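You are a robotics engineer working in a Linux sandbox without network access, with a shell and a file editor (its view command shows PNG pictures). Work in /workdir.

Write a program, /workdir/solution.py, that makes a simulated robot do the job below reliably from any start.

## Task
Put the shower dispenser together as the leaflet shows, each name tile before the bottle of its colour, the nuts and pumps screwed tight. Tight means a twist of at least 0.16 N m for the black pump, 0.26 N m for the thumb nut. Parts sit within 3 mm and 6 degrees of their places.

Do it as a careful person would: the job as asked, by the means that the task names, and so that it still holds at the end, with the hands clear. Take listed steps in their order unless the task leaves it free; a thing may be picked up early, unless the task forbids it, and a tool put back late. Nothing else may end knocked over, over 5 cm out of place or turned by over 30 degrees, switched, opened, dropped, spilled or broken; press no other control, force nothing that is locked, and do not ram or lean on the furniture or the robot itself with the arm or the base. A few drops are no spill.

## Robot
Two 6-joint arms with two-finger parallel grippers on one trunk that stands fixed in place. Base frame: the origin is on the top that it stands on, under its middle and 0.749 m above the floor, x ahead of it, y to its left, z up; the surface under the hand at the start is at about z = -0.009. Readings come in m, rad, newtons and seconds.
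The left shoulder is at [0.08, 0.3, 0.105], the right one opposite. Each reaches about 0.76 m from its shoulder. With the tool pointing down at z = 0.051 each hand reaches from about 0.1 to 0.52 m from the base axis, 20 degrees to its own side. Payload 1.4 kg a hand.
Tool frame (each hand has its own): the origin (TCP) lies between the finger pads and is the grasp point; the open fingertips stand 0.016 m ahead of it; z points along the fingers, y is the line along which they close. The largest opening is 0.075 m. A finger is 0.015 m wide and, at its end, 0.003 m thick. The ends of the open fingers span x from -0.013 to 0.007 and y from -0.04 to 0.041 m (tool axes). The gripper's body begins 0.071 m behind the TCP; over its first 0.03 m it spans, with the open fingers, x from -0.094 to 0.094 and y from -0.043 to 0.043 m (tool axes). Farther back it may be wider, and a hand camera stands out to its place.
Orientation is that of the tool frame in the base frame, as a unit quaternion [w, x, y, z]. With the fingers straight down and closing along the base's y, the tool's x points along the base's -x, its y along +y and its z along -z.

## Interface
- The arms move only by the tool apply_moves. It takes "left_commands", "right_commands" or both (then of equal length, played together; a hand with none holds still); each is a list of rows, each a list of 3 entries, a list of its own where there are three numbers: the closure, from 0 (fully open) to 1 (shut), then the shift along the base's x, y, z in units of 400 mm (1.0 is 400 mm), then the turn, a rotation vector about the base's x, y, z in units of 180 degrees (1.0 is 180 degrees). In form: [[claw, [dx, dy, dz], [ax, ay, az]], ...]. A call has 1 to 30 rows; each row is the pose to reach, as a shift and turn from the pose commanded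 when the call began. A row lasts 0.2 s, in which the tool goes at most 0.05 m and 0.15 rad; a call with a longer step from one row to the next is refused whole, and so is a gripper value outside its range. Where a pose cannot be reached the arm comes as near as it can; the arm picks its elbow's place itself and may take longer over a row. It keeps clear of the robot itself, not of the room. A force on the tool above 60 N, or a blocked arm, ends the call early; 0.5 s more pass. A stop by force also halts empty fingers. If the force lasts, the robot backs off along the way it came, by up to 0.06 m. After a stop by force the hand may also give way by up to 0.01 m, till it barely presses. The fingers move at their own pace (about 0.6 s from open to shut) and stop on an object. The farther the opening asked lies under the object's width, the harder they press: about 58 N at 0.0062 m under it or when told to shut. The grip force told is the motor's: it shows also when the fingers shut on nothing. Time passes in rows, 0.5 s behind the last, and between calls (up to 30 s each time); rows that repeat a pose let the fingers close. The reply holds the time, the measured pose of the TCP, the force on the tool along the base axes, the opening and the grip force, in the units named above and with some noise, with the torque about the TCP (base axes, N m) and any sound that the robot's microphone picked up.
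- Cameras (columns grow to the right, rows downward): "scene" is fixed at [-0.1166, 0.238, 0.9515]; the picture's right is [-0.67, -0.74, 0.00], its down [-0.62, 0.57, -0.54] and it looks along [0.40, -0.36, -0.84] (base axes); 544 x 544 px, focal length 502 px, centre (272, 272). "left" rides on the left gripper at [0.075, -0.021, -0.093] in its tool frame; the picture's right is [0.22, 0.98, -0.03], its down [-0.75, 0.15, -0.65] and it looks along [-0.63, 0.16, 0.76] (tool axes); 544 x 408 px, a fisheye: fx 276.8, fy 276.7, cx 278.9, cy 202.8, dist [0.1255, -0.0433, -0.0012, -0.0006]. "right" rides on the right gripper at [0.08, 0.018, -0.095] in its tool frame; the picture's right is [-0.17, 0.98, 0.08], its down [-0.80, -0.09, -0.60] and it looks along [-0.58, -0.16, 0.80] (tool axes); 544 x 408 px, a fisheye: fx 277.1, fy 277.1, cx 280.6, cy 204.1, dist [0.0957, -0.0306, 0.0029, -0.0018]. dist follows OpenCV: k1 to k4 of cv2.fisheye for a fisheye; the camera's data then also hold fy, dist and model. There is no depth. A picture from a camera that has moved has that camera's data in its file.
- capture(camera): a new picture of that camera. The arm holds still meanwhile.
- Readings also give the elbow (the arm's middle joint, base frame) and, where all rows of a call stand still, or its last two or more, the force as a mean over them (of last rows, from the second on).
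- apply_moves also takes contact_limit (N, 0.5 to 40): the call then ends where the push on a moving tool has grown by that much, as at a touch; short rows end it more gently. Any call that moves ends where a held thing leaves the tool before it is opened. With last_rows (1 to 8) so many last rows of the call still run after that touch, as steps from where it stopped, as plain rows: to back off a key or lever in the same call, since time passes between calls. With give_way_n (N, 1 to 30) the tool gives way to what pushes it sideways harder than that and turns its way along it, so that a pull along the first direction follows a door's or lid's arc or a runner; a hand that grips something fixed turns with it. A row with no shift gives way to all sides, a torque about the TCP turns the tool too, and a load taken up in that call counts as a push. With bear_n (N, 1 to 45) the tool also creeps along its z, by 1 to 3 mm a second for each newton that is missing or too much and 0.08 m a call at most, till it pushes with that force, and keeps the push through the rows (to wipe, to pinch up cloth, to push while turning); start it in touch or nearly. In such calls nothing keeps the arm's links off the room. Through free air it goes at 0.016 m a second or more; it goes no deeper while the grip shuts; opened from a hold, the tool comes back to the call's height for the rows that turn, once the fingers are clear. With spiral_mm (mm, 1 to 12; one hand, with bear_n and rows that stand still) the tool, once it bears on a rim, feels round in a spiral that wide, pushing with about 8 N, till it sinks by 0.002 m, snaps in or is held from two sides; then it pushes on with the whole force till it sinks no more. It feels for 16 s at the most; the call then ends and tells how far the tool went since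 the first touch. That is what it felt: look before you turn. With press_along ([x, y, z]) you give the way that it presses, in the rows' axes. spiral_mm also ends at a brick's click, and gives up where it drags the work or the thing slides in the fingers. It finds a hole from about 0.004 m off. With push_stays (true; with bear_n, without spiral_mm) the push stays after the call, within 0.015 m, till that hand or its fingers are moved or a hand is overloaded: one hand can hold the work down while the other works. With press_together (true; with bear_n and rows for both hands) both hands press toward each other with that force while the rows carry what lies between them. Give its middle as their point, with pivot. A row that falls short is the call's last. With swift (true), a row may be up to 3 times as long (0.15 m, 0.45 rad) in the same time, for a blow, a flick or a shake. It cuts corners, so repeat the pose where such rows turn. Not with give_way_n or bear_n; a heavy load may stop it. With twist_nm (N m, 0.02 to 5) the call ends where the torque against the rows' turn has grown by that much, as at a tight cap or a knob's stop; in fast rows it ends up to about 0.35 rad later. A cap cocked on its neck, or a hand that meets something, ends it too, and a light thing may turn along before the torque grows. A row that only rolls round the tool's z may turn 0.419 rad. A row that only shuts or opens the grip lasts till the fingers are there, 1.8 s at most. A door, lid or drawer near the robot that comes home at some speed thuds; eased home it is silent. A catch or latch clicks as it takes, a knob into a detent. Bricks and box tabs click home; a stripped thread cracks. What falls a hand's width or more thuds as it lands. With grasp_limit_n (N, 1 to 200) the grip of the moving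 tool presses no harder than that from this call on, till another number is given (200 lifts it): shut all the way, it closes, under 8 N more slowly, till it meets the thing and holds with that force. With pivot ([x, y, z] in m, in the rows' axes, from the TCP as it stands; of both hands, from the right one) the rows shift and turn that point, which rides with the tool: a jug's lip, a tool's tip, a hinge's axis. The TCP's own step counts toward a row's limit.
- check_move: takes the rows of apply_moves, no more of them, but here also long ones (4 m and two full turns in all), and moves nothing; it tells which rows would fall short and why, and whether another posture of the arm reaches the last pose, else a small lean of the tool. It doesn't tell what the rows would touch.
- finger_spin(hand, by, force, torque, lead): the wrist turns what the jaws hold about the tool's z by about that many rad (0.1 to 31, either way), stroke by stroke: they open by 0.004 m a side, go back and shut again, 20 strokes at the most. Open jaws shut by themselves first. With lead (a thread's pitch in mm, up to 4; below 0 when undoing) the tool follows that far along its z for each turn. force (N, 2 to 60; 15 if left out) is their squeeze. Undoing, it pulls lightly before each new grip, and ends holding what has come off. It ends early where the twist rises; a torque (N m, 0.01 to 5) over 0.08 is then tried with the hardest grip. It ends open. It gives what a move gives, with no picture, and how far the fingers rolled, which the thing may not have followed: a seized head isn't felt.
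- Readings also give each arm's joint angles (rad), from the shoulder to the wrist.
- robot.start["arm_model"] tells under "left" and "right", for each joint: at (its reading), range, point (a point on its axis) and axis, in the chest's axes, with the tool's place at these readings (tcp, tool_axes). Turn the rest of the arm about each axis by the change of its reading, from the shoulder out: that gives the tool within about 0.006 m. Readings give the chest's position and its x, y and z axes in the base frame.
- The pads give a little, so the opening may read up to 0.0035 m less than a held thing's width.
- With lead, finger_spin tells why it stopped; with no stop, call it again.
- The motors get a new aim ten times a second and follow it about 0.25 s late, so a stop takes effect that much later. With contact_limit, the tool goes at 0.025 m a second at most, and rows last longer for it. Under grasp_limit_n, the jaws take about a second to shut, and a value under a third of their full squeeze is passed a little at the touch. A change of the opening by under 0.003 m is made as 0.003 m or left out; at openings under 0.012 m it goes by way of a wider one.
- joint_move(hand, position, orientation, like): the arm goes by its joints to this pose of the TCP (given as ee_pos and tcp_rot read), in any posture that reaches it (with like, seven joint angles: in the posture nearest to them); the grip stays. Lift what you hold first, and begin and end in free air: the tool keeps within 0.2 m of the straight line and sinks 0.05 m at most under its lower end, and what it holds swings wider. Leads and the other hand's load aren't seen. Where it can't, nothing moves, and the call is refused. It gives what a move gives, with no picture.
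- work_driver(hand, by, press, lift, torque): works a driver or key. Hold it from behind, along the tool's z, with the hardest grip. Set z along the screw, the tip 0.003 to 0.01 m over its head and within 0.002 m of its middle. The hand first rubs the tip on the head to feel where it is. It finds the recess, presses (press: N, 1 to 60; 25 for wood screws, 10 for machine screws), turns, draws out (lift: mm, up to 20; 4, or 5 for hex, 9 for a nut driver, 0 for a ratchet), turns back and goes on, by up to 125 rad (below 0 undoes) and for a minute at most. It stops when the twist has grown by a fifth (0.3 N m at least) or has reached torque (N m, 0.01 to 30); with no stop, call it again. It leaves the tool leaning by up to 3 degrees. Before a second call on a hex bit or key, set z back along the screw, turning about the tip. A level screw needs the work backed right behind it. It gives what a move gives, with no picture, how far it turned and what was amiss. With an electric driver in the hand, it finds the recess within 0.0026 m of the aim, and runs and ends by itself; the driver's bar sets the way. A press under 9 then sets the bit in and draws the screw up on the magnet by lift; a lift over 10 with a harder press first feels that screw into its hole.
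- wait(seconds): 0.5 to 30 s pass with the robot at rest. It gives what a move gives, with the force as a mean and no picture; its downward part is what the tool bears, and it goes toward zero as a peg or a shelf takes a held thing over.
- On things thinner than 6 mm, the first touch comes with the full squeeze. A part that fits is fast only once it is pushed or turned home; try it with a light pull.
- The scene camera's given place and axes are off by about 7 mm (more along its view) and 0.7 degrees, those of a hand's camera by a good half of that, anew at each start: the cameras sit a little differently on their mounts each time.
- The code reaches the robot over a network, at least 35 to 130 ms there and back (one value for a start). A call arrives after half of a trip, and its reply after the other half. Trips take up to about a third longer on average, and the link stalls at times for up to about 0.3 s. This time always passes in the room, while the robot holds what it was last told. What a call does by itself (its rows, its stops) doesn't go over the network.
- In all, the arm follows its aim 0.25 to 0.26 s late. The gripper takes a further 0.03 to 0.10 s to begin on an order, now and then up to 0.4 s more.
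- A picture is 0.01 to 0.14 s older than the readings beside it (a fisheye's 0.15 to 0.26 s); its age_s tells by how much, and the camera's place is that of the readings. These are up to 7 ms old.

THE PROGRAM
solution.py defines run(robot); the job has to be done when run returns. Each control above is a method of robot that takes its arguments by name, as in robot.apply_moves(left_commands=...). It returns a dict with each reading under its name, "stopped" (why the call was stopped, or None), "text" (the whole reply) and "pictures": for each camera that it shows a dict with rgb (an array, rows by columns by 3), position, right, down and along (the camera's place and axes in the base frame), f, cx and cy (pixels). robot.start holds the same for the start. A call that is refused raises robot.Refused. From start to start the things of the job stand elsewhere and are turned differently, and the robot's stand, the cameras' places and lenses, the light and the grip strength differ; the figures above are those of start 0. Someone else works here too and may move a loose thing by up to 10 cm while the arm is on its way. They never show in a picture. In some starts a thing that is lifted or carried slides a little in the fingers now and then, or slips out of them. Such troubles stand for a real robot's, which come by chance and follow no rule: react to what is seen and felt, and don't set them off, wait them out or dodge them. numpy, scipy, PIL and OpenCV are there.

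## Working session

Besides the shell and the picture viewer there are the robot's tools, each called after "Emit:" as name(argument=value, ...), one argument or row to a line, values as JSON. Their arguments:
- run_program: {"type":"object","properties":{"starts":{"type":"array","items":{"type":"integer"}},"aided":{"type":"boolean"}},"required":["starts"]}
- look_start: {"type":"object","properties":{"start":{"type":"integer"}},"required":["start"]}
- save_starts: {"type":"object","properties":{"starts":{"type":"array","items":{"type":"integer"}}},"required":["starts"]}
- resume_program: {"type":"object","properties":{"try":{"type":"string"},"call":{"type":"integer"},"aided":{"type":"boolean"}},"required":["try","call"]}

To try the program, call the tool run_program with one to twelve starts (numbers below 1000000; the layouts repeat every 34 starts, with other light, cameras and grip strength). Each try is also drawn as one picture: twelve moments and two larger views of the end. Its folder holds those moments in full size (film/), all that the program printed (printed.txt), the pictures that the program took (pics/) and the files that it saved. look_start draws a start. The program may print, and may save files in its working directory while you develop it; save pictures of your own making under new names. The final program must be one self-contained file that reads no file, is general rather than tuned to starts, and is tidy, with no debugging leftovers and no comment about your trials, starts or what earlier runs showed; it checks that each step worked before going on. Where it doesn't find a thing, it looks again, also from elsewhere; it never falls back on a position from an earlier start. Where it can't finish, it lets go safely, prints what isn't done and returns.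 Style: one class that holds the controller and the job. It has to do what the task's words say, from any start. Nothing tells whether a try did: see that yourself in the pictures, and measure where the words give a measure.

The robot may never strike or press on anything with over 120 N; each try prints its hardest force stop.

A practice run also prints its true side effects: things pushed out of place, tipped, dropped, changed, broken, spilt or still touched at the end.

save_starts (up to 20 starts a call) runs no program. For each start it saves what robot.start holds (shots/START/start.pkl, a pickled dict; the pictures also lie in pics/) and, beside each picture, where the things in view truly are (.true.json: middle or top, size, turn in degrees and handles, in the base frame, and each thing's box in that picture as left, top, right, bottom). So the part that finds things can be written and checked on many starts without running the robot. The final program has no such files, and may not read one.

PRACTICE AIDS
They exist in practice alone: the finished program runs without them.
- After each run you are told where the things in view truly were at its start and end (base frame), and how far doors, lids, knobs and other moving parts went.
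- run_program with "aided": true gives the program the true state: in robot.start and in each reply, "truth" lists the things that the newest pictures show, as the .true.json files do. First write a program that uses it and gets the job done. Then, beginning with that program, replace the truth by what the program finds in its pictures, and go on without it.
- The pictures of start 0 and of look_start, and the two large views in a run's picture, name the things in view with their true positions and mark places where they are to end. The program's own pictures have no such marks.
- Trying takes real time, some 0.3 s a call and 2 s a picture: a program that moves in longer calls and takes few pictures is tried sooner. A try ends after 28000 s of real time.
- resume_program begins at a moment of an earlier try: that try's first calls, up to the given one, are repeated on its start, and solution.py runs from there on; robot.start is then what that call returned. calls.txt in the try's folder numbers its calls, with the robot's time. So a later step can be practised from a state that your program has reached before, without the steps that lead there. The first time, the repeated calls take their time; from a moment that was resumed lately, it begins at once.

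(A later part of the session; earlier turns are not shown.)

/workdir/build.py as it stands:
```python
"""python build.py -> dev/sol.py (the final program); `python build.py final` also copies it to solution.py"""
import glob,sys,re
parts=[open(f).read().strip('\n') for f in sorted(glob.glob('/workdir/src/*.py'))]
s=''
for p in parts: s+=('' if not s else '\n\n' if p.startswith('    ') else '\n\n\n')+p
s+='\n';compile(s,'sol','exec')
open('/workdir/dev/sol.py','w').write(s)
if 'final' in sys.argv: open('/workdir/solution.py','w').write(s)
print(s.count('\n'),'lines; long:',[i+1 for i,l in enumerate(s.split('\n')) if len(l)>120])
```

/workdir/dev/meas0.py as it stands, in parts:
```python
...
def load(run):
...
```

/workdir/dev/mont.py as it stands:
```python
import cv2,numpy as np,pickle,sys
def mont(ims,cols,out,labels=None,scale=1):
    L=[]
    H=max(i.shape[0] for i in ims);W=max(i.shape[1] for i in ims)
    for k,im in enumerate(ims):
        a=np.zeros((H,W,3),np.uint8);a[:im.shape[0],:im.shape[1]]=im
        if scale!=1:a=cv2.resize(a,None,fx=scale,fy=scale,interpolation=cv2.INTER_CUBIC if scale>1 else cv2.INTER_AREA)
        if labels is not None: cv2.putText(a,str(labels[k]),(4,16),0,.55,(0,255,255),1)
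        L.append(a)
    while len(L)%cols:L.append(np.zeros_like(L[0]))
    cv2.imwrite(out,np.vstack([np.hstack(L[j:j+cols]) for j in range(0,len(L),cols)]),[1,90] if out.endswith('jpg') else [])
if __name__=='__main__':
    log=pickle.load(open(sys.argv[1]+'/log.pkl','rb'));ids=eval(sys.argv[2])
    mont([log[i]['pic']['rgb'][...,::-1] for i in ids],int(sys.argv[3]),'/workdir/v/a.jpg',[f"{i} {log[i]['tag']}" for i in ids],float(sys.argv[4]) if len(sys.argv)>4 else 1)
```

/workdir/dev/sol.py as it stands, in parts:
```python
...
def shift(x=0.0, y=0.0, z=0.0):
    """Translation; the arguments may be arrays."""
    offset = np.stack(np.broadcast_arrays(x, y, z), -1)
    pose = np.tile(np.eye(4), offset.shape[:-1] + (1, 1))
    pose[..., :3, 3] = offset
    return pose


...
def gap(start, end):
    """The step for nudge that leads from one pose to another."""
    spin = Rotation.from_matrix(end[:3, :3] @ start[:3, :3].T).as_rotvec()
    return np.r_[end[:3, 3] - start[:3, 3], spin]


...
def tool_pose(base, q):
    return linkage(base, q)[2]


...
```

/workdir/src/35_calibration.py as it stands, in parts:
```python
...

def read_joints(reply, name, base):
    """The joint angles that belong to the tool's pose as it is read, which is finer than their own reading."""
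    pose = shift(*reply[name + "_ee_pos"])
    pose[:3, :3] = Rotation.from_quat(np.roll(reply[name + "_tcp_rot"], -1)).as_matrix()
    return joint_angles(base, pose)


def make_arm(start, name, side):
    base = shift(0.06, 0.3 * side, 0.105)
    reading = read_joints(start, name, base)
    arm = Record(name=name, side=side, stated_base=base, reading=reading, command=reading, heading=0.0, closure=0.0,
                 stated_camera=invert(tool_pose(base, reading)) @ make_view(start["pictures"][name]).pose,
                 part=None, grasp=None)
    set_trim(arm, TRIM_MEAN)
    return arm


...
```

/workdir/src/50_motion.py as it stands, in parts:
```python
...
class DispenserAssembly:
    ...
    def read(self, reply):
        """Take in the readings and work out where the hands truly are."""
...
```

```bash
cd /workdir && cat src/45_grips.py src/50_motion.py src/55_paths.py src/60_seeing.py
```

```text
# ---------------------------------------------------------------- grips
# width: between the pads. turns: the ways round its axis (deg) in which the part is the same to the fingers.
# holds: the height of the point held, how far out on the fingers it lies, and what that costs.
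# leans: of the tool against the part's axis (deg), the best one first; above zero the camera is on top.
# back: how far the open hand stands off. rise: how far over its seat the part is lined up.

GRIPS = {
    "bottle": Record(width=0.0475, turns=range(0, 360, 90), holds=((0.09, 0, 0), (0.07, 0, 0), (0.05, 0, 0.5)),
                     leans=(0, -70, -55, -40, -30, -20, -10, 15, 30, 45, 60, 80), back=0.055, rise=0.032),
    "bar": Record(width=0.038, turns=(0, 180), holds=((0.006, 0.008, 0), (0.006, 0.0115, 2)),
                  leans=(0, -40, -30, -20, -10, 10, 20, 30, 40), back=0.035, rise=0.025),
    "nut": Record(width=0.026, turns=range(0, 360, 15), holds=((0.0105, 0.008, 0), (0.0125, 0.008, 0.5)),
                  leans=(0, -50, -40, -30, -20, -10, 10, 20, 35), back=0.035, rise=0.014),
    "pump": Record(width=0.031, turns=range(0, 360, 12), holds=((0.011, 0.007, 0), (0.014, 0.01, 0.7)),
                   leans=(-60, -84, -72, -48, 48, 60, 72, 84), back=0.04, rise=0.105),
    "tile": Record(width=0.046, turns=(90, 270), holds=((0.026, 0.007, 0), (0.03, 0.009, 0.5), (0.027, 0.0138, 2)),
                   leans=(-35, -75, -60, -45, -25, -15, 0, 15, 35, 45, 55, 70), back=0.035, rise=0.02),
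}


def grips_of(part, scale):
    """The tool's poses (way x turn) in the part's frame by which it can be held, and their costs."""
    spec = GRIPS[part.kind]
    ways = np.array([(*hold, lean * DEG) for hold in spec.holds for lean in spec.leans])
    height, out, cost, lean = ways.T[..., None]
    grips = (shift(z=height * scale) @ turn("z", np.array(spec.turns) * DEG) @ turn("y", np.pi + lean)
             @ shift(0.002, 0, -out))
    hand = hand_balls(0, spec.width * scale + 0.012)
    centres = apply(part.pose @ grips, hand[:, :3]).reshape(-1, len(hand), 3)
    free = clearance(np.dstack([centres, np.tile(hand[:, 3], (len(centres), 1))]), part).reshape(grips.shape[:2])
    out_of_sight = 60 * np.maximum(-height * np.sin(lean) - 0.025, 0)
    return grips, np.where(free > 0.003, cost + out_of_sight + (np.abs(lean) - np.abs(lean[0])) ** 2, np.inf)
# ---------------------------------------------------------------- the job

PARKED = np.array([0, -0.65, 1.7, 1.35, 0, 0])
# Postures (shoulder to roll) that keep the hand high and near its base, and the swings to look from.
SURVEY = (((-0.1, 1.3, 1.45, -0.8, 1.9), (-1.4, -0.7, 0, 0.7, 1.4)), ((-0.5, 1.9, 1.45, -1.2, 1.7), (1.2, 0, -1.2)),
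          ((-0.3, 1.45, 1.45, 0, 0), (-0.8, 0, 0.8)), ((-0.5, 1.9, 1.45, 1.2, -1.7), (1.2, 0, -1.2)),
          ((-0.1, 1.3, 1.45, 0.8, -1.9), (-1.4, -0.7, 0, 0.7, 1.4)))


class DispenserAssembly:
    """Controls both arms and does the job. A step that doesn't work raises RuntimeError."""

    def __init__(self, robot):
        self.robot = robot
        self.random = np.random.default_rng(0)
        self.arms = [make_arm(robot.start, "left", 1), make_arm(robot.start, "right", -1)]
        self.things = []
        self.stand = self.table = self.order = self.reply = None
        self.scale = 1.0
        self.read(robot.start)

    # ------------------------------------------------------------ moving

    def read(self, reply):
        """Take in the readings and work out where the hands truly are."""
        self.reply = reply
        for arm in self.arms:
            reading = read_joints(reply, arm.name, arm.stated_base)
            arm.heading = np.clip(arm.heading + (reading[0] - arm.reading[0]) / TRIM_MEAN[10], -1, 1)
            arm.reading = reading
            arm.q = reading + self.error(arm, reading)
            arm.tool = tool_pose(arm.base, arm.q)
            arm.opening = reply[arm.name + "_gripper_width"]
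            if arm.part:
                arm.part.pose = arm.tool @ invert(arm.grasp)

    def error(self, arm, q):
        return error_terms(q, arm.heading) @ arm.trim[JOINT_TRIMS]

    def send(self, arm, aims, **options):
        """Command these true joint angles, one row for each."""
        if not np.isfinite(aims).all():
            raise RuntimeError("a pose is out of reach")
        commands = np.clip([q - self.error(arm, q) for q in aims], JOINT_LOW, JOINT_HIGH)
        commands = subdivide([arm.command, *commands], 0.048)
        for first in range(0, len(commands), 30):
            origin, batch = tool_pose(arm.stated_base, arm.command), commands[first:first + 30]
            steps = [gap(origin, pose) for pose in tool_pose(arm.stated_base, batch)]
            rows = [[arm.closure, (step[:3] / 0.4).tolist(), (step[3:] / np.pi).tolist()] for step in steps]
            self.read(self.robot.apply_moves(**{arm.name + "_commands": rows}, **options))
            arm.command = batch[-1]
            if self.reply["stopped"]:
                arm.command = arm.reading
                raise RuntimeError(self.reply["stopped"])

    def follow(self, arm, aims):
        """Move through these joint angles, each joint's command leading by its friction."""
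        lead = 0.8 * DEAD_BAND * np.tanh(np.diff([arm.q, *aims], axis=0) * len(aims) / 0.004)
        self.send(arm, [*(aims + lead), aims[-1] + lead[-1], aims[-1]])

    def glide(self, arm, goal, step=0.008):
        """Move the tool in a straight line, by step (m) in each row."""
        self.follow(arm, joint_angles(arm.base, between(arm.tool, goal, step)))

    def settle(self, arm, goal, tolerance=0.001, point=0 * Z):
        """Coax the joints through their friction until this point of the tool is where it should be."""
        target, gain = joint_angles(arm.base, goal), np.full(6, 1.2)
        for _ in range(7):
            miss = gap(arm.tool @ shift(*point), goal @ shift(*point))
            if length(miss * [1, 1, 0.5, 0.05, 0.05, 0.05]) < tolerance:
                return
            error = (target - arm.q) * (np.abs(target - arm.q) > 0.0015)
            self.send(arm, [target + error + np.sign(error) * gain * DEAD_BAND, target])
            left = (target - arm.q) * error / (error ** 2 + 1e-12)
            gain += 0.15 * (left > 0.6) - 0.12 * (left < -0.3)

    def open_to(self, arm, opening, **options):
        arm.closure = float(np.clip(1 - opening / FULL_OPENING, 0, 1))
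        self.send(arm, [arm.q], **options)
    # ------------------------------------------------------------ keeping clear

    def other(self, arm):
        return self.arms[arm is self.arms[0]]

    def besides(self, *excepted):
        return [thing for thing in self.things if not any(thing is other for other in excepted)]

    def room(self, arm, q):
        """How far the joints are from their limits; negative where they can't take these angles."""
        points, axes, _ = linkage(shift(), q)
        outreach = dot(points[..., 4, :], np.cross(axes[..., 1, :], Z))
        q = q - arm.trim[:6]
        room = np.minimum(q - JOINT_LOW, JOINT_HIGH - q).min(-1) - 0.03
        return np.where(outreach > 0.06, room, -1.0)

    def balls(self, arm, q, opening=None):
        """Balls that fill the hand (as it is, or empty with this opening) and the arm, for each row of joint angles."""
        points, axes, tool = linkage(arm.base, q)
        local = hand_balls(arm.side, opening or arm.opening)
        if arm.part and not opening:
            edges = arm.part.shape.edges[::7]
            local = np.r_[local, np.c_[apply(invert(arm.grasp), edges[:, :3]), edges[:, 12]]]
        hand = np.dstack([apply(tool, local[:, :3]), np.tile(local[:, 3], (len(q), 1))])
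        return hand, link_balls(points, axes)

    def clearances(self, arm, q, things, opening=None):
        """For each row of joint angles, the distances (up to 0.04) to each thing, to both arms and to the table."""
        hand, links = self.balls(arm, q, opening)
        balls = np.concatenate([hand, links[:, 1:]], 1)
        columns = [clearance(balls, thing) for thing in things]
        other = self.other(arm)
        others = np.concatenate(self.balls(other, other.q[None]), 1)[:, np.r_[0, -18:0]]
        for first, second in ((hand[:, ::-3], links[:, :3]), (balls[:, np.r_[0:-18:4, -18:0]], others)):
            spacing = length(first[:, :, None, :3] - second[:, None, :, :3])
            columns.append((spacing - first[:, :, None, 3] - second[:, None, :, 3]).min((1, 2)))
        columns.append((balls[..., 2] - balls[..., 3]).min(1))
        return np.minimum(np.stack(columns, 1), 0.04)

    def route(self, arm, goal):
        """A clear joint path to the goal: the shortest in a random road map, whose roads are tested as needed."""
        ends, things = np.array([arm.q, goal]), self.besides(arm.part)
        tightest = self.clearances(arm, ends, things) - 0.002
        least_room = min(0, self.room(arm, ends).min()) - 0.001

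        def clear(q):
            away = length(tool_pose(arm.base, q)[:, None, :3, 3] - tool_pose(arm.base, ends)[:, :3, 3])
            margin = np.minimum((tightest + 0.12 * away[..., None]).min(1), 0.02)
            return (self.clearances(arm, q, things) > margin).all(1) & (self.room(arm, q) > least_room)

        for count in (0, 150, 400, 900):
            nodes = self.random.dirichlet([0.4] * 3, count) @ [*ends, PARKED]
            nodes += self.random.normal(size=(count, 6)) * self.random.uniform(0.03, 0.2 + count / 1500, (count, 1))
            nodes = np.r_[ends, nodes[clear(nodes)]]
            roads = length((nodes[:, None] - nodes) * [1, 1, 0.8, 0.6, 0.5, 0.3]) + 0.05
            path = shortest_way(roads ** (1 + count / 1000), lambda pair: clear(subdivide(nodes[pair], 0.008)).all())
            if path:
                return nodes[path]
        raise RuntimeError("there is no clear way for the %s arm" % arm.name)

    def travel(self, arm, goal):
        """Go to these joint angles by a clear way, slowly where it is tight."""
        if not self.other(arm).part and goal is not PARKED:
            self.park(self.other(arm))
        path, aims = self.route(arm, goal), []
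        for leg in zip(path, path[1:]):
            steps = subdivide(leg, 0.004)
            free = self.clearances(arm, steps, self.besides(arm.part)).min(1)
            rows = np.cumsum(0.004 / np.clip(1.1 * np.minimum(free, 0.008 * np.arange(len(free), 0, -1)), 0.008, 1))
            aims.extend(steps[np.flatnonzero(np.diff(np.floor(rows), append=-1))])
        self.follow(arm, np.array(aims))

    def park(self, arm):
        if np.abs(arm.q - PARKED).max() > 0.1:
            self.travel(arm, PARKED)
    # ------------------------------------------------------------ seeing

    def look(self, arm):
        """A picture from the hand's camera, with the camera's true pose."""
        view = make_view(self.robot.capture(camera=arm.name)["pictures"][arm.name])
        view.arm, view.opening = arm, arm.opening
        view.reading = joint_angles(arm.stated_base, view.pose @ invert(arm.stated_camera))
        view.terms = error_terms(view.reading, arm.heading)
        view.pose = tool_pose(arm.base, view.reading + view.terms @ arm.trim[JOINT_TRIMS]) @ arm.camera
        view.free = free_mask(view)
        return view

    def viewpoint(self, arm, point, distance, views, blockers):
        """Cost and joint angles of a good place to see the point from, unlike those of the given views."""
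        around, tilt, far, roll, up, aside = self.random.uniform(
            (-np.pi, 0.1, 0.85, -np.pi, -0.45, -0.4), (np.pi, 1.1, 1.5, np.pi, -0.15, 0.4), (1500, 6)).T
        cameras = (shift(*point) @ turn("z", around) @ turn("y", tilt + np.pi) @ shift(z=-far * distance)
                   @ turn("z", roll) @ turn("x", up) @ turn("y", aside))
        q = joint_angles(arm.base, cameras @ invert(arm.camera))
        cost = far + (tilt - 0.5) ** 2 + 0.1 * length(q - arm.q)
        for view in views:
            cost += np.maximum(0.7 - length(unit(cameras[:, :3, 3] - point) - unit(view.pose[:3, 3] - point)), 0)
        for thing in blockers:
            cost += 2 * hidden_by(thing.shape, thing.pose, point, cameras[:, :3, 3], 0.003)
        fit = np.flatnonzero(self.room(arm, q) > 0)
        fit = fit[self.clearances(arm, q[fit], self.things).min(1) > 0.025]
        return min(((cost[n], arm, q[n]) for n in fit), key=lambda option: option[0], default=(np.inf, arm, None))

    def look_at(self, point, distance, count, excepted=None, arms=None):
        """Pictures of the point from different sides."""
        views = []
        for _ in range(count):
            options = [self.viewpoint(arm, point, distance, views, self.besides(excepted)) for arm in arms or self.arms]
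            _, arm, q = min(options, key=lambda option: option[0] + 0.4 * (length(option[1].q - PARKED) < 0.2))
            if q is not None:
                self.travel(arm, q)
                views.append(self.look(arm))
        return views

    def survey(self, views):
        """Add pictures of the table from high up, from all postures that the walls allow and that are new."""
        for arm in self.arms:
            for q in (np.r_[swing, posture] for posture, swings in SURVEY for swing in swings):
                options = q - np.outer(np.arange(0, 0.6, 0.1), [arm.side, 0, 0, 0, 0, 0])
                for q in options[self.clearances(arm, options, self.things).min(1) > 0.025][:1]:
                    if all(view.arm is not arm or length(view.reading - q) > 0.3 for view in views):
                        self.travel(arm, q)
                        views.append(self.look(arm))

    def refit(self, views, thing, reaches=(0.006, 0.004, 0.003)):
        """Correct the pose of a thing that lies loose, and say what share of its outline is there."""
        blockers = self.besides(thing)
        views = best_views(views, thing, blockers)
        loose = thing.kind in ("pump", "bar", "tile")
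        spread = flat(reaches[0], 0.15, 0.003 if loose else 0.001, 0.12 if thing.kind == "pump" else 0.005)
        fit = fit_outline(views, thing.shape, thing.pose, spread, reaches, blockers)
        if thing.kind == "pump" and len(views) > 1 and fit.share > 0.25:
            thing.pose = fit.pose
            fit = fit_outline(views, thing.shape, best_roll(views, thing, blockers), spread, reaches, blockers)
        thing.pose = fit.pose
        return fit.share

    def measure_stand(self, views, stand, reaches):
        """Correct the stand's pose and size, and say what share of its outline is there."""
        blockers = self.besides(stand)
        fit = fit_outline(best_views(views, stand, blockers, 12), stand.shape, stand.pose, flat(0.005, 0.05),
                          reaches, blockers, 0.05)
        stand.pose, stand.shape = fit.pose, make_shape([(stand.shape.solids, stand.shape.edges)], fit.factor)
        return fit.share

    def all_of(self, kind):
        return [thing for thing in self.things if thing.kind == kind]

    def missing(self, kind):
        return STOCK[kind][0] - len(self.all_of(kind))

    def adopt(self, views, kind, poses):
        """Add things of this kind near those of the poses that the views bear out."""
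        guesses = [make_thing(kind, pose, self.scale) for pose in poses]
        shares = [self.refit(views, guess) for guess in guesses]
        for share, guess in sorted(zip(shares, guesses), key=lambda pair: -pair[0]):
            core = np.r_[corners_of(guess)[0].mean(0), 0][None, None]
            taken = any(clearance(core, thing)[0] < 0.008 * (thing.kind == kind) for thing in self.things)
            if share > STOCK[kind][1] and self.missing(kind) and not taken:
                guess.redness = redness_of(best_views(views, guess, self.things), guess, self.things)
                self.things.append(guess)

    def search(self, views, kind, ways=1):
        """Look through the views for what is missing of this kind, lying in its usual way or in more ways."""
        if kind == "tile":
            self.adopt(views, kind, [holder.pose @ self.scaled(x, 0, 0.006)
                                     for holder in self.all_of("tile holder") for x in PLACES])
        if self.missing(kind):
            shape, area = make_thing(kind, None, self.scale).shape, bare_area(self.table, self.things)
            self.adopt(views, kind, [pose for rest in rests_of(kind, self.scale)[:ways] for pose in likely_poses(
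                views, shape, rest, (0, 2 * np.pi), area, self.things, 8 * self.missing(kind))])

    def scaled(self, x, y, z):
        return shift(x * self.scale, y * self.scale, z * self.scale)

    def find_stand(self, views):
        """Find the stand, and round it the table and the room that the arms may use."""
        self.things = robot_fixtures(self.arms)
        area = bare_area(None, self.things)
        guesses = [make_thing("stand", pose, scale) for scale in (0.95, 1.05) for pose in likely_poses(
            views, make_thing("stand", None, scale).shape, shift(), FACING, area, self.things, 2)]
        shares = [self.measure_stand(views, guess, (0.012, 0.006, 0.004, 0.003)) for guess in guesses]
        if max(shares) < STOCK["stand"][1]:
            raise RuntimeError("the stand is not to be seen")
        self.stand, self.table = guesses[np.argmax(shares)], make_thing("table", None)
        area = np.hypot(MAP_X[:, None] - self.stand.pose[0, 3], MAP_Y - self.stand.pose[1, 3]) < 0.1
        self.table.pose = likely_poses(views, self.table.shape, shift(), FACING, area, self.things, 1)[0]
        self.things += [self.stand, make_thing("walls", self.table.pose)]

    def recalibrate(self, views):
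        calibrate(self.arms, views, (8, 3))
        self.read(self.reply)
        self.measure_stand(views, self.stand, (0.008, 0.004, 0.002, 0.002))
        self.scale = self.stand.shape.radius / make_thing("stand", None).shape.radius

    def take_stock(self):
        """Calibrate the arms, read the leaflet and find all things."""
        sides = [box((0, side * 1.59, 0), (2, 2, 2), 9) for side in (1, -1)]
        self.things, views = robot_fixtures(self.arms) + [make_thing("walls", shift(), pieces=sides)], []
        for arm in self.arms:
            path = np.array([arm.q, arm.q, arm.q, PARKED])
            path[1:3, 1:4] = (0, 1.3, 1.45), PARKED[1:4]
            self.follow(arm, subdivide(path, 0.04))
            self.open_to(arm, 0.013)
        self.survey(views)
        calibrate(self.arms, views, (32, 10))
        self.read(self.reply)
        self.find_stand(views)
        self.survey(views)
        self.recalibrate(views)
        fit = fit_leaflet(views, self.table, self.things)
        leaflet = make_thing("leaflet", fit.pose, fit.factor)
        self.order = colour_order(best_views(views, leaflet, self.things), leaflet, self.things)
        self.things.append(leaflet)
        for kind in STOCK:
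            self.search(views, kind, 1 + (kind == "pump holder"))
        self.things += [make_thing("bar rest", shift(*bar.pose[:2, 3]) @ turn("z", yaw_of(bar.pose)), self.scale)
                        for bar in self.all_of("bar")]
        for arm in self.arms[::-1]:
            for swing, reach in ((0.3, 0.3), (-0.2, 0.42), (-0.8, 0.42), (-0.9, 0.25)):
                spot = arm.base @ turn("z", swing * arm.side) @ shift(reach, 0, -0.1)
                views += self.look_at(spot[:3, 3], 0.2, 2, arms=[arm])
        self.recalibrate(views)
        for thing in self.besides(self.stand):
            if thing.kind in STOCK:
                thing.shape = make_thing(thing.kind, None, self.scale).shape
                self.refit(views, thing, (0.008, 0.004, 0.003))
        return views
```

```bash
cd /workdir && cat src/65_planning.py src/70_handling.py dev/harness.py dev/core.py dev/t_plan.py m.py
```

```text
    # ------------------------------------------------------------ planning

    def width_of(self, part):
        return GRIPS[part.kind].width * self.scale

    def access(self, arm, part, tools, rise):
        """What it costs to take or leave the part with the tool in these poses; infinite where it can't be done."""
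        back, things = GRIPS[part.kind].back, self.besides(part)
        stages = [tools @ shift(z=-back * n / 2) for n in range(3)] + [shift(z=rise * n / 2) @ tools for n in (1, 2)]
        cost, near = np.full(tools.shape[:-2], np.inf), self.room(arm, joint_angles(arm.base, tools)) > 0
        near &= np.abs(tools[..., 2, 1]) < 0.5
        q = joint_angles(arm.base, np.array([stage[near] for stage in stages]))
        room = self.room(arm, q).min(0)
        value = np.where(room > 0.01, 0.05 / room + 8 * tools[near][:, 2, 1] ** 2, np.inf)
        for angles in q:
            left = np.isfinite(value)
            free = self.clearances(arm, angles[left], things, self.width_of(part) + 0.012)
            tightest = np.maximum(free[:, :-1].min(1), 1e-4)
            value[left] += np.where(free.min(1) > 0.0005, 0.003 / tightest, np.inf)
        cost[near] = value
        return cost

    def free_spots(self, part):
        """Poses on the bare table in which the part may be put down for a while."""
        x, y, yaw = self.random.uniform((0.1, -0.5, 0), (0.5, 0.5, 2 * np.pi), (600, 3)).T
        rests = rests_of(part.kind, self.scale)
        poses = shift(x, y * np.abs(2 * y)) @ turn("z", yaw) @ rests[-1 if part.kind in ("bar", "tile") else 0]
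        if part.kind == "pump":
            poses = poses @ turn("z", -np.arctan2(part.pose[2, 1], part.pose[2, 0]))
        points = apply(poses, part.shape.edges[::7, :3])
        balls = np.dstack([points, np.full(points.shape[:2], 0.02)])
        inside = np.abs(apply(invert(self.table.pose), poses[:, :3, 3])[:, :2]) < np.array(TABLE_SIZE) / 2 - 0.1
        return poses[np.all([clearance(balls, thing) > 0 for thing in self.besides(part)], 0) & inside.all(1)][:90]

    def plan(self, part, seat):
        """The best next move for a part: to its seat, or to a spot from which it can be taken better."""
        grips, liking = grips_of(part, self.scale)
        take, leave = (np.array([self.access(arm, part, pose @ grips, rise) for arm in self.arms])
                       for pose, rise in ((part.pose, 0.025), (seat, GRIPS[part.kind].rise * self.scale)))
        leave = np.broadcast_to(leave.min(-1, keepdims=True), leave.shape)[None]
        places = [None]
        if (take + liking + leave).min() > 6 and np.isfinite(take + liking).any():
            spots = self.free_spots(part)
            visit = np.stack([self.access(arm, part, spots[:, None, None] @ grips, 0.025) for arm in self.arms], 1)
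            places.extend(spots)
            for _ in range(2):
                onward = (visit + liking + leave.min(0)).min((1, 2, 3), keepdims=True)
                leave = np.r_[leave[:1], visit + onward + 2]
        costs = take + liking + leave
        place, arm, *grip = np.unravel_index(costs.argmin(), costs.shape)
        return Record(cost=costs.min(), part=part, arm=self.arms[arm], grip=grips[tuple(grip)], spot=places[place])
    # ------------------------------------------------------------ handling

    def take(self, move):
        """Grip the part after a close look at it, and lift it."""
        arm, part, back = move.arm, move.part, shift(z=-GRIPS[move.part.kind].back)
        self.open_to(arm, self.width_of(part) + 0.014)
        self.travel(arm, joint_angles(arm.base, part.pose @ move.grip @ back))
        if self.refit([self.look(arm)], part, (0.008, 0.004, 0.002)) < 0.7 * STOCK[part.kind][1]:
            raise RuntimeError("the %s is not where it was" % part.kind)
        goal = part.pose @ move.grip
        self.settle(arm, goal @ back, 0.003)
        self.glide(arm, goal)
        self.settle(arm, goal)
        slack = gap(invert(move.grip), invert(arm.tool) @ part.pose) * [1, 0, 1, 0, 1, 0]
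        self.open_to(arm, 0)
        arm.part, arm.grasp = part, invert(nudge(invert(move.grip), slack))
        self.check_grip(arm)
        self.glide(arm, shift(z=0.025) @ goal)

    def check_grip(self, arm):
        if not -0.005 < arm.opening - self.width_of(arm.part) < 0.003:
            raise RuntimeError("the %s is not in the fingers as it should be" % arm.part.kind)

    def let_go(self, arm):
        part, arm.part = arm.part, None
        self.open_to(arm, self.width_of(part) + 0.012)
        self.glide(arm, arm.tool @ shift(z=-GRIPS[part.kind].back))

    def see_held(self, arm, view):
        """Correct how the part lies in the fingers, and say what share of its outline is there."""
        part, axes = arm.part, arm.tool[:3, :3]
        spread = np.kron(np.eye(2), axes)
        spread[:3, 3:] = np.cross(axes.T, part.pose[:3, 3] - arm.tool[:3, 3]).T
        fit = fit_outline([view], part.shape, part.pose, spread * [0.001, 0.0004, 0.001, 0.005, 0.02, 0.005],
                          (0.004, 0.002, 0.001), self.besides(part))
        part.pose, arm.grasp = fit.pose, invert(fit.pose) @ arm.tool
        return fit.share

    def see_stand(self, view):
        """Correct the stand's pose to how this hand sees it, and say what share of its outline is there."""
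        level = shift(*self.stand.pose[:2, 3]) @ turn("z", yaw_of(self.stand.pose))
        fit = fit_outline([view], self.stand.shape, level, flat(0.002, 0.01, 0.001, 0.002),
                          (0.006, 0.003, 0.002, 0.001), self.besides(self.stand))
        self.stand.pose = fit.pose
        for thing in self.things:
            if thing.seat is not None:
                thing.pose = fit.pose @ thing.seat
        return fit.share

    def line_up(self, arm, seat):
        """Bring the part over its seat by sight; gives the seat, turned to suit the grip."""
        part, spec = arm.part, GRIPS[arm.part.kind]
        seats, rise = seat @ turn("z", np.array(spec.turns) * DEG - spec.turns[0] * DEG), spec.rise * self.scale
        seat = seats[self.access(arm, part, self.stand.pose @ seats @ arm.grasp, rise).argmin()]
        self.travel(arm, joint_angles(arm.base, self.stand.pose @ seat @ shift(z=rise) @ arm.grasp))
        for height in (rise - 0.005, rise - 0.008):
            self.check_grip(arm)
            view = self.look(arm)
            self.see_held(arm, view)
            self.see_stand(view)
            self.settle(arm, self.stand.pose @ seat @ shift(z=height) @ arm.grasp, 0.0007, invert(arm.grasp)[:3, 3])
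        return seat
from core import *
import traceback
class Rec:
    """robot proxy: counts calls, logs them to log.txt, keeps truth"""
    def __init__(s,r,n=0): s.r=r;s.start=r.start;s.Refused=r.Refused;s.n=n;s.T={};s.f=open('log.txt','a',buffering=1);s.note(r.start);s.clock=0
    def note(s,o):
        for t in o.get('truth') or []:
            for k in list(s.T):
                if k[0]==t['name'] and (t['name'] not in('black pump','thumb nut') or length(np.array(k[1])-t['centre'])<.02): del s.T[k]
        for t in o.get('truth') or []: s.T[t['name'],tuple(t['centre'])]=t
        if 'truth' in o: s.now=o['truth']
    def log(s,*a): print(*a,file=s.f)
    def __getattr__(s,k):
        def f(**kw):
            s.n+=1;o=getattr(s.r,k)(**kw);s.note(o);s.clock=o.get('clock',s.clock)
            x=[l for l in o.get('text','').split('\n') if l and not l.startswith(('left_','right_','clock','chest','left joints','right joints'))]
            x=[l for l in x if k!='capture' and not (l.startswith('Ran ') and len(l)<22)]
            if x: s.log('   #%d'%s.n,k,' | '.join(x)[:400])
            return o
        return f
def fmt(g): return '[%s | %s]'%(' '.join('%.1f'%x for x in g[:3]*1e3),' '.join('%.1f'%x for x in g[3:]/DEG))
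class Job(DispenserAssembly):
    def log(s,*a): s.robot.log('%d t%.0f'%(s.robot.n,s.robot.clock),*a)
    def save(s,tag):
        r=s.robot;s.robot=None;s.reply={k:v for k,v in s.reply.items() if k!='pictures'}
        pickle.dump((s,r.n,r.T),open('ck_%d_%s.pkl'%(r.n,tag),'wb'));s.robot=r;s.log('CHECKPOINT',tag)
    def shot(s,view,things,tag):
        im=gam(cv2.resize(np.ascontiguousarray(view.rgb[...,::-1]),None,fx=1.5,fy=1.5,interpolation=cv2.INTER_CUBIC))
        for th in things:
            t=outline(view,th.shape,th.pose,s.besides(th))
            for p,a in zip(t.pixels,agreement(t)): cv2.circle(im,tuple(np.round((1.5*p+.25)*4).astype(int)),4,(0,int(255*a),int(255*(1-a))),-1,cv2.LINE_AA,2)
        cv2.imwrite('o_%04d_%s.jpg'%(s.robot.n,tag),im)
    def refit(s,views,thing,*a,**k):
        p=thing.pose;r=super().refit(views,thing,*a,**k)
        if len(views)==1: s.log('refit',thing.kind,'%.2f'%r,fmt(gap(p,thing.pose)));s.shot(views[0],[thing],'refit')
        return r
    def see_held(s,arm,view,*a):
        g=invert(arm.grasp);r=super().see_held(arm,view,*a);s.log('held %.2f'%r,fmt(gap(g,invert(arm.grasp))));return r
    def see_stand(s,view,*a):
        p=s.stand.pose;r=super().see_stand(view,*a);s.log('stand %.2f'%r,fmt(gap(p,s.stand.pose)),'z %.1f'%(s.stand.pose[2,3]*1e3))
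        s.shot(view,[t for t in s.things if t is s.stand or t.seat is not None or t is view.arm.part],'stand');return r
    def settle(s,arm,goal,tolerance=.001,point=0*Z):
        n=s.robot.n;P=shift(*point);g=gap(goal@P,arm.tool@P);super().settle(arm,goal,tolerance,point);s.log('settle',s.robot.n-n,fmt(g),'->',fmt(gap(goal@P,arm.tool@P)))
    def take(s,m):
        s.log('TAKE',m.part.kind,m.arm.name,'cost %.1f lean %.0f'%(m.cost,np.arcsin(m.grip[2,0])/DEG),m.part.pose[:3,3],'spot' if m.spot is not None else '');super().take(m);s.log('width %.1f of %.1f'%(m.arm.opening*1e3,s.width_of(m.part)*1e3))
    def truth(s,*names):
        """true poses in the true stand's frame (mm), from a scene picture + both hand cameras' last truth"""
        T=list(s.robot.T.values());st=[t for t in T if 'stand' in t['name']][0];S=invert(shift(*st['centre'][:2],st['foot_top_z'][0])@turn('z',st['yaw']*DEG))
        return '; '.join('%s %s foot %.0f yaw %.0f tilt %.0f'%(t['name'],(apply(S,np.array([t['centre']]))[0]*1e3).round(),1e3*(t['foot_top_z'][0]-st['foot_top_z'][0]),t['yaw']-st['yaw'],t['tilt']) for t in s.robot.now if any(n in t['name'] for n in names) and length(apply(S,np.array([t['centre']]))[0,:2]*[1,2])<.2)+' || stand %s %s'%(st['centre'],st['yaw'])
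def begin(robot,ck=None):
    if ck is None: return Job(Rec(robot))
    j,n,T=pickle.load(open(glob.glob('/workdir/runs/'+ck)[0],'rb'));j.robot=Rec(robot,n);j.robot.T=T;return j
import os
os.environ.setdefault('OPENBLAS_NUM_THREADS','1')
import glob,pickle,sys,time,json
sys.path.insert(0,'/workdir/dev')
from sol import *
import sol
from mont import mont
cv2.setNumThreads(1)
np.set_printoptions(precision=3,suppress=True,linewidth=170)
def gam(im,g=.7): return (255*(im/255.)**g).astype(np.uint8)
def overlay(view,items,size=400,pad=12,blockers=(),box_=None):
    tr=[outline(view,s,p,blockers) for s,p in items]
    P=np.vstack([t.pixels for t in tr]+[np.zeros((0,2))])
    if box_ is not None: lo,hi=np.array(box_[0],float),np.array(box_[1],float)
    elif len(P)<2: lo,hi=np.zeros(2),np.array([544.,408])
    else: lo,hi=P.min(0)-pad,P.max(0)+pad
    k=size/max(hi-lo);c=(lo+hi)/2
    M=np.array([[k,0,size/2-k*c[0]],[0,k,size/2-k*c[1]]])
    im=gam(cv2.warpAffine(np.ascontiguousarray(view.rgb[...,::-1]),M,(size,size),flags=cv2.INTER_CUBIC))
    for t in tr:
        for p,a in zip(t.pixels,agreement(t)): cv2.circle(im,tuple(np.round((k*p+M[:,2])*4).astype(int)),5,(0,int(255*a),int(255*(1-a))),-1,cv2.LINE_AA,2)
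    return im
KEY={'stand':'stand','pump holder':'pump holder','tile holder':'tile holder','bar':'locking','bottle':'bottle','tile':'name tile','pump':'black pump','nut':'nut'}
def report(j,T,V=None):
    o=[]
    for k in STOCK:
        TT=[t for t in T if KEY[k] in t['name']];s=k+':'
        for th in j.all_of(k):
            if not TT: s+=' ?';continue
            t=min(TT,key=lambda t:length(centre_of(th)[:2]-t['centre'][:2]));s+=' %.0f'%(1e3*length(centre_of(th)[:2]-t['centre'][:2]))
            if V: s+='(%.2f)'%j.refit(V,th)
            if k in('bottle','tile') and not j.missing(k) and ('teal','cream','orange')[sum(x.redness<th.redness for x in j.all_of(k))] not in t['name']: s+='COLOUR!'
        o.append(s+' MISSING'*j.missing(k))
    return ' '.join(o)
from core import *
sys.path.insert(0,'..');import lay
class R: pass
def world(n):
    r=R();r.start=pickle.load(open(f'/workdir/shots/{n}/start.pkl','rb'));j=DispenserAssembly(r);T=lay.things(n)
    for a in j.arms: a.q=PARKED.copy();a.tool=tool_pose(a.base,a.q)
    st=[t for t in T if 'stand' in t['name']][0];s=j.scale=st['size'][0]/.3;P=lambda t,z=0:shift(*t['centre'][:2],z)@turn('z',t['yaw']*DEG)
    j.stand=make_thing('stand',P(st),s);j.table=make_thing('table',P(st)@shift(0,.035));j.things=robot_fixtures(j.arms)+[j.stand,make_thing('walls',j.table.pose)]
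    L=[t for t in T if 'leaflet' in t['name']]
    if L: j.things.append(make_thing('leaflet',P(L[0],.007)@shift(0,-L[0]['size'][1]/2)@turn('x',LEAFLET_SLOPE),L[0]['size'][0]/.42))
    for k in('pump holder','tile holder','bar','bottle','tile','nut','pump'):
        for t in T:
            if KEY[k] not in t['name']: continue
            p=P(t,{'bar':.012*s,'tile':.006*s}.get(k,0))
            if k=='pump holder' and t['tilt']: p=p@shift(-.05*s)@rests_of(k,s)[1]
            th=make_thing(k,p,s)
            if k=='pump':
                for i in range(50):
                    th.pose=p@turn('z',j.random.uniform(0,6.3))@shift(-.02)@rests_of(k,s)[0]@turn('z',j.random.uniform(-2,2))
                    b=np.c_[apply(th.pose,th.shape.edges[:,:3]),th.shape.edges[:,12]][None]
                    if min(clearance(b,o)[0] for o in j.things)>0: break
            j.things.append(th)
    return j
if __name__=='__main__':
  for n in map(int,sys.argv[1:]):
    j=world(n);o='%2d'%n;t0=time.time()
    for k,seats in(('bottle',[(x,ROW_Y,FLOOR_Z) for x in PLACES]),('bar',[(0,ROW_Y,POST_Z+.005)]),('nut',[(x,ROW_Y,.126) for x in(-POST_X,POST_X)]),('pump',[(x,ROW_Y,.132) for x in PLACES]),('tile',[(x,SLOT_Y,.018) for x in PLACES])):
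        o+=' |'+k[:3]
        for part,seat in zip(j.all_of(k),seats):
            S=j.stand.pose@j.scaled(*seat);m=j.plan(part,S);o+=' %s%.0f%s/%.0f'%(m.arm.name[0],m.cost,'*'*(m.spot is not None),np.arcsin(m.grip[2,0])/DEG);part.pose=S@turn('z',-np.pi/2*(k=='pump'))
    print(o,'%.0fs'%(time.time()-t0))
import sys,glob,cv2
sys.path.insert(0,'/workdir/dev');from mont import mont
F=[f for a in sys.argv[3:] for f in sorted(glob.glob('/workdir/runs/'+a))]
mont([cv2.imread(f) for f in F],int(sys.argv[1]),'/workdir/v/a.jpg',[f.split('start')[1][:-4] for f in F],float(sys.argv[2]))
```

View /workdir/start0/pics/000_scene.png

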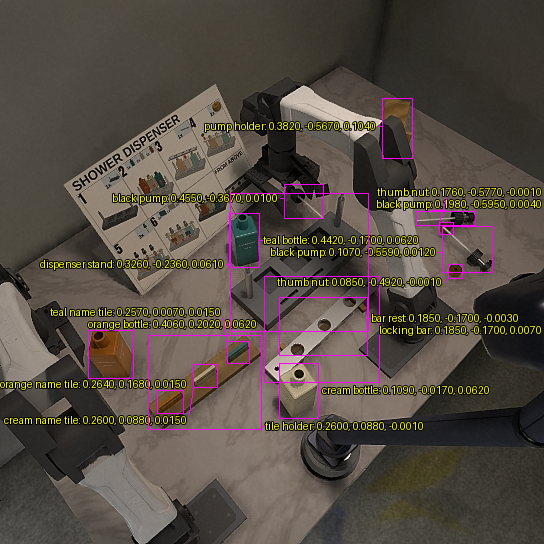

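```bash
cd /workdir && cat runs/013_start0/log.txt | cut -c1-250; ls runs/011_start1; tail -40 runs/011_start1/log.txt | cut -c1-220
```

```text
182 t312 0 q     -0    4    4    4    4    4    4   21   21   24   53   53   57   57   57   63   63   78   78   79   77   76   74   69   69   68   66   66   60   60   60   60   49   49   49   27   27    8    8    8    3    3
182 t312 0 tau    2  -54  -31   -8  -30  -13  -28  -24  -23  -62  -15  -39  -36  -35  -38  -19    1  -11  -10    1    7  -35    5   -6   -4   30   13    3   17   22   13   -1    7   24   18   18   48   51   46    8   45   16
224 t344 1 q      4    7    4    6   22   21   21   76   77   77   80  102  120  120  123  123  161  161  161  167  157  155  154  153  154  150  155  154  157  157  154  115  111  111  110   79   79   76   45   45   26   26
224 t344 1 tau   27   31   -7    1  -18   11  -21   55   14    2    7   33   27   11    3   -1   18    4  -12   14  -14   -1   17  -11  -22   20   10   27    9   24   48   22    7   18   25   -3   24   33   10   18  -15   25
266 t376 2 q     10   10   10   38   29   40   83   76   73   92  120  116  122  144  170  164  212  212  220  203  203  216  188  189  175  171  141  141  130  131  122   94   59   53   54   58   58   20   17   -2   -3  -45
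266 t376 2 tau  -15  -84  -22  -62  -65  -77  -48  -41  -78 -119  -62   -7  -58  -62  -91  -76  -48  -54  -58   87  114  161  107   61  128  149  158  166   59  157  136  132  149   94  122  107  148  164  134  103  131  125
308 t408 3 q      8    8    5    5   28   30   37   51   51   66   87   99   99  130  137  138  158  161  182  166  161  166  158  165  165  162  157  157  151  151  149  134  128  128   91   83   67   36   35    0   -1   -1
308 t408 3 tau  -46  -40    5   10   20  -16  -41  -18  -26   12  -10  -13  -26   -7    3  -12   10  -34  -23   14   54   19   -3   -3  -17   17   29   14   15    8   17   30   19   25   20   46    5   17   24   -4  -18   15
350 t440 4 q     -0   -0   -0   -0   -0   -9    8    8    8   23   23   31   48   48   48   48   81   99  115   99   99   99  105  105  105   98   98   98   98   98   98   82   82   82   39   39   39   39   39   39   -8   -8
350 t440 4 tau    4    7   -5   22    2    6   -3   16    8    2  -15   -5  -13   -6    8   -1    3    3   24    7   27   12   -4   12   17   15   19   11   34   27   24   42    8   19   15   18    6   12   13   37   23   17
392 t472 5 q     -7   -9  -11  -11  -11   34   47   47   47   47   89   79   89   89  116  116  116  116  116  116  116  116   99   99   99   99   99   99   99   96   81   81   81   71   71   71   71    8    8    8    8    8
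392 t472 5 tau    1   -4    1   -4   -0   -2    1    3   -0   -5  -10   -4   -4   -0  -10   -9  -10   -5  -12    3    5    0   -1   -1    2    4  -10   -1   -1   -2    5    1    2    4   -1    4    1    6    5    5    1    7
calls.txt
ck_118_stock.pkl
ck_140_lined.pkl
ck_170_lined.pkl
ck_194_lined.pkl
ck_199_bottles.pkl
film
film.png
log.txt
o_0122_refit.jpg
o_0130_stand.jpg
o_0138_stand.jpg
o_0142_stand.jpg
o_0145_stand.jpg
o_0148_refit.jpg
o_0155_stand.jpg
o_0163_stand.jpg
o_0172_stand.jpg
o_0175_stand.jpg
o_0178_refit.jpg
o_0186_stand.jpg
o_0193_stand.jpg
o_0196_stand.jpg
o_0199_stand.jpg
pics
printed.txt
solution.py
175 t356 stand 0.75 [0.5 0.7 0.9 | -0.0 0.0 0.1] z 0.4
175 t356 cream bottle [ 0. 15. 75.] foot 8 yaw 90 tilt 0; teal bottle [76. 15. 75.] foot 8 yaw 270 tilt 0 || stand [0.281, 0.005, 0.057] -96.0
175 t356 TAKE bottle left cost 1.3 lean -20 [0.541 0.303 0.   ] 
   #176 apply_moves left joints allow a turn about the tool's z of: [1.222, -2.967]
   #177 apply_moves left joints allow a turn about the tool's z of: [2.793, -1.396]
178 t364 refit bottle 0.76 [0.9 1.3 0.2 | -0.4 0.1 0.0]
   #179 apply_moves left joints allow a turn about the tool's z of: [2.793, -1.396]
179 t365 settle 1 [-3.1 -3.9 3.6 | -0.0 -0.3 -0.5] -> [1.7 0.5 2.7 | 0.0 -0.4 0.1]
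   #180 apply_moves left joints allow a turn about the tool's z of: [2.793, -1.396]
   #181 apply_moves left joints allow a turn about the tool's z of: [2.793, -1.396]
   #182 apply_moves left joints allow a turn about the tool's z of: [2.793, -1.396]
182 t370 settle 2 [-1.6 0.4 2.2 | 0.2 0.1 0.3] -> [-0.9 0.4 0.2 | 0.0 0.0 0.2]
   #183 apply_moves left joints allow a turn about the tool's z of: [2.793, -1.396]
   #184 apply_moves left joints allow a turn about the tool's z of: [2.793, -1.396]
184 t373 width 47.8 of 48.0
   #185 apply_moves left joints allow a turn about the tool's z of: [1.047, -3.142]
186 t380 held 0.74 [1.1 1.7 0.3 | -0.2 0.2 0.2]
186 t380 stand 0.78 [-0.5 -0.5 -0.5 | -0.0 0.0 -0.2] z -0.0
   #187 apply_moves left joints allow a turn about the tool's z of: [1.047, -3.142]
   #188 apply_moves left joints allow a turn about the tool's z of: [1.047, -3.142]
   #189 apply_moves left joints allow a turn about the tool's z of: [1.047, -3.142]
   #190 apply_moves left joints allow a turn about the tool's z of: [1.047, -3.142]
   #191 apply_moves left joints allow a turn about the tool's z of: [1.047, -3.142]
   #192 apply_moves left joints allow a turn about the tool's z of: [1.047, -3.142]
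192 t387 settle 6 [2.4 4.7 3.2 | 0.9 0.1 0.7] -> [-0.1 0.1 -0.2 | 0.1 0.0 -0.1]
193 t387 held 0.76 [-0.4 -0.3 0.3 | 0.0 -0.1 0.0]
193 t387 stand 0.80 [-0.5 -0.0 0.1 | 0.0 -0.0 0.0] z 0.1
   #194 apply_moves left joints allow a turn about the tool's z of: [1.047, -3.142]
194 t388 settle 1 [0.0 -0.4 2.5 | 0.0 0.1 -0.1] -> [-0.1 -0.0 -0.2 | 0.1 0.1 0.0]
194 t388 CHECKPOINT lined
   #195 apply_moves left joints allow a turn about the tool's z of: [1.047, -3.142]
195 t391 down [0.6 -0.3 0.4 | 0.0 0.1 -0.0] [0.2, -2.0, 4.4]
196 t391 held 0.56 [0.1 -0.1 -0.1 | -0.0 -0.2 0.0]
196 t391 stand 0.71 [0.6 0.5 -0.1 | 0.0 -0.0 0.1] z -0.0
196 t391 [0.0 -0.6 0.6 | -0.1 0.1 -0.2] orange bottle [-77.  16.  75.] foot 8 yaw 89 tilt 1; cream bottle [ 0. 15. 75.] foot 8 yaw 90 tilt 0; teal bottle [76. 15. 75.] foot 8 yaw 270 tilt 0 || stand [0.281, 0.005, 0.057]
   #197 apply_moves left joints allow a turn about the tool's z of: [1.047, -3.142]
   #198 apply_moves left joints allow a turn about the tool's z of: [1.047, -3.142]
199 t395 stand 0.72 [-0.5 -0.5 0.2 | 0.0 0.1 -0.1] z 0.1
199 t395 orange bottle [-76.  16.  75.] foot 8 yaw 90 tilt 0; cream bottle [ 0. 15. 75.] foot 8 yaw 90 tilt 0; teal bottle [76. 15. 75.] foot 8 yaw 270 tilt 0 || stand [0.281, 0.005, 0.057] -96.0
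199 t395 CHECKPOINT bottles
```

```bash
cd /workdir && python - <<'E'
import re
def sub(f,a,b):
    s=open(f).read();assert a in s,(f,a);open(f,'w').write(s.replace(a,b))
s=open('src/35_calibration.py').read()
i=s.index('def read_joints');k=s.index('def make_arm')
s=s[:i]+'''def read_joints(reply, name, side):
    swing, shoulder, _, elbow, pitch, yaw, roll = reply[name + "_joint angles"]
    return np.array([-side * swing, shoulder, elbow, pitch, side * (np.pi / 2 - yaw), -side * roll])


'''+s[k:]
s=s.replace("read_joints(start, name, base)","read_joints(start, name, side)")
open('src/35_calibration.py','w').write(s)
sub('src/50_motion.py',"read_joints(reply, arm.name, arm.stated_base)","read_joints(reply, arm.name, arm.side)")
E
python build.py; cd dev; python - <<'E'
from core import *
for n in (0,1,5,9,20):
    st=pickle.load(open(f'/workdir/shots/{n}/start.pkl','rb'))
    for name,side in(('left',1),('right',-1)):
        q=read_joints(st,name,side);p=shift(*st[name+'_ee_pos']);p[:3,:3]=Rotation.from_quat(np.roll(st[name+'_tcp_rot'],-1)).as_matrix()
        print(n,name,gap(tool_pose(shift(.06,.3*side,.105),q),p)*1e3)
D=pickle.load(open('/workdir/runs/013_start0/d.pkl','rb'))
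E=[]
for i,c,r,ja,w,pos,rot in D:
    q=read_joints({'right_joint angles':ja},'right',-1);p=shift(*pos);p[:3,:3]=Rotation.from_quat(np.roll(rot,-1)).as_matrix();E.append(gap(tool_pose(shift(.06,-.3,.105),q),p)*1e3)
print(np.mean(E,0),np.std(E,0))
for i in range(6):
    Q=np.array([read_joints({'right_joint angles':d[3]},'right',-1) for d in D if d[0]==i]);print(i,' '.join('%3.0f'%x for x in (Q[:,i]-Q[0,i])*1e3), np.ptp(Q,axis=0)*1e3)
    C=np.array([d[1] for d in D if d[0]==i]);print('c',' '.join('%3.0f'%x for x in (C[:,i]-Q[:,i])*1e3))
E
```

```text
1305 lines; long: []
0 left [ 0.234 -0.035  0.48  -0.279 -1.675 -1.033]
0 right [0.044 0.531 0.136 1.288 0.305 1.05 ]
1 left [ 0.152 -0.327 -0.285 -1.261  0.254 -3.036]
1 right [ 0.001  0.085  0.177 -0.739  0.23   1.043]
5 left [ 0.065 -0.253  0.435 -1.238 -0.695 -1.015]
5 right [-0.033  0.354  0.396  0.276  0.386 -0.955]
9 left [ 0.183 -0.037  0.011 -1.107 -0.766 -0.937]
9 right [ 0.413 -0.282  0.753 -0.56  -1.815  3.136]
20 left [ 0.063 -0.109 -0.143 -0.276  0.36   0.949]
20 right [ 0.315  0.161  0.016  1.317  0.306 -0.932]
[-0.062 -0.008 -0.083 -0.075  0.193 -0.129] [0.21  0.203 0.175 1.016 1.085 1.103]
0   0   2   2   2   2   2   2   6   6   6   9   9   9   9   9  13  13  16  16  13  11  11   9   9   9   9   9   9   7   7   7   7   6   6   6   2   2   0   0   0  -3  -3 [19.  0.  0.  1.  0.  1.]
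c   3   4   5   6   6   7   8   5   7   8   6   7   8   9  10   7   8   6   6  -2  -3  -5  -4  -5  -6  -7  -8  -9  -8  -9 -10 -11 -11 -12 -13 -10 -11 -10 -11 -12 -10 -10
1   0   0   0   0   3   3   3  10  10  10  12  19  21  21  21  21  28  29  29  28  28  28  28  28  28  28  28  28  28  28  28  21  21  21  21  14  14  14   8   7   7   7 [ 5. 29.  5.  1.  1.  1.]
c   8  11  13  15  14  16  18  13  15  17  17  12  12  15  17  19  14  15  17  -7  -9 -11 -13 -15 -17 -20 -22 -24 -26 -28 -30 -25 -27 -29 -31 -26 -28 -31 -27 -28 -30 -32
2   0   2   2   6   6   9  14  14  14  18  23  23  23  26  30  30  37  37  37  37  37  37  33  33  33  32  23  23  23  23  21  18  11  11  11  11  11   4   2   0  -1  -7 [ 4.  0. 44.  2.  1.  0.]
c   9   9  12  10  12  11   8  11  13  11   8  10  13  12  10  12   7   9  12 -15 -17 -19 -17 -19 -22 -23 -16 -18 -20 -22 -23 -22 -17 -19 -21 -24 -26 -21 -21 -21 -22 -19
3   0  -2   0   0   3   3   5   9   9  14  14  17  17  21  23  24  26  30  33  30  28  28  28  28  28  28  26  26  24  24  24  24  21  21  16  14  10   5   5  -2  -2  -2 [ 2.  0.  0. 35.  1.  0.]
c  11  16  16  19  18  21  21  20  22  20  22  22  24  23  23  25  25  24  23  -4  -4  -7  -9 -12 -14 -17 -17 -20 -20 -23 -26 -28 -28 -30 -28 -28 -27 -24 -27 -22 -25 -27
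4   0   0   0   0   0   0   0   0   0   6   6   6  11  11  11  11  14  18  19  19  19  19  18  18  18  18  18  18  18  18  18  14  14  14   6   6   6   6   6   6  -1  -3 [ 2.  0.  0.  2. 22.  2.]
c   8   9  11  13  15  16  18  20  22  17  19  21  18  19  21  23  22  19  20  -1  -3  -4  -5  -7  -9 -10 -12 -14 -16 -17 -19 -17 -19 -20 -14 -16 -18 -19 -21 -23 -18 -17
5   0   0  -2  -2  -2   7   7   7   7   7  16  16  16  16  19  19  19  19  19  19  19  19  17  17  17  17  17  17  17  16  14  14  14  12  12  12  11   0   0   0   0   0 [ 4.  0.  0.  0.  1. 21.]
c   7   8  12  14  15   8  10  11  13  15   7   9  11  12  11  13  14  16  17  -2  -4  -6  -5  -7  -9 -10 -12 -14 -15 -16 -16 -17 -19 -19 -20 -22 -23 -13 -15 -17 -18 -20
```

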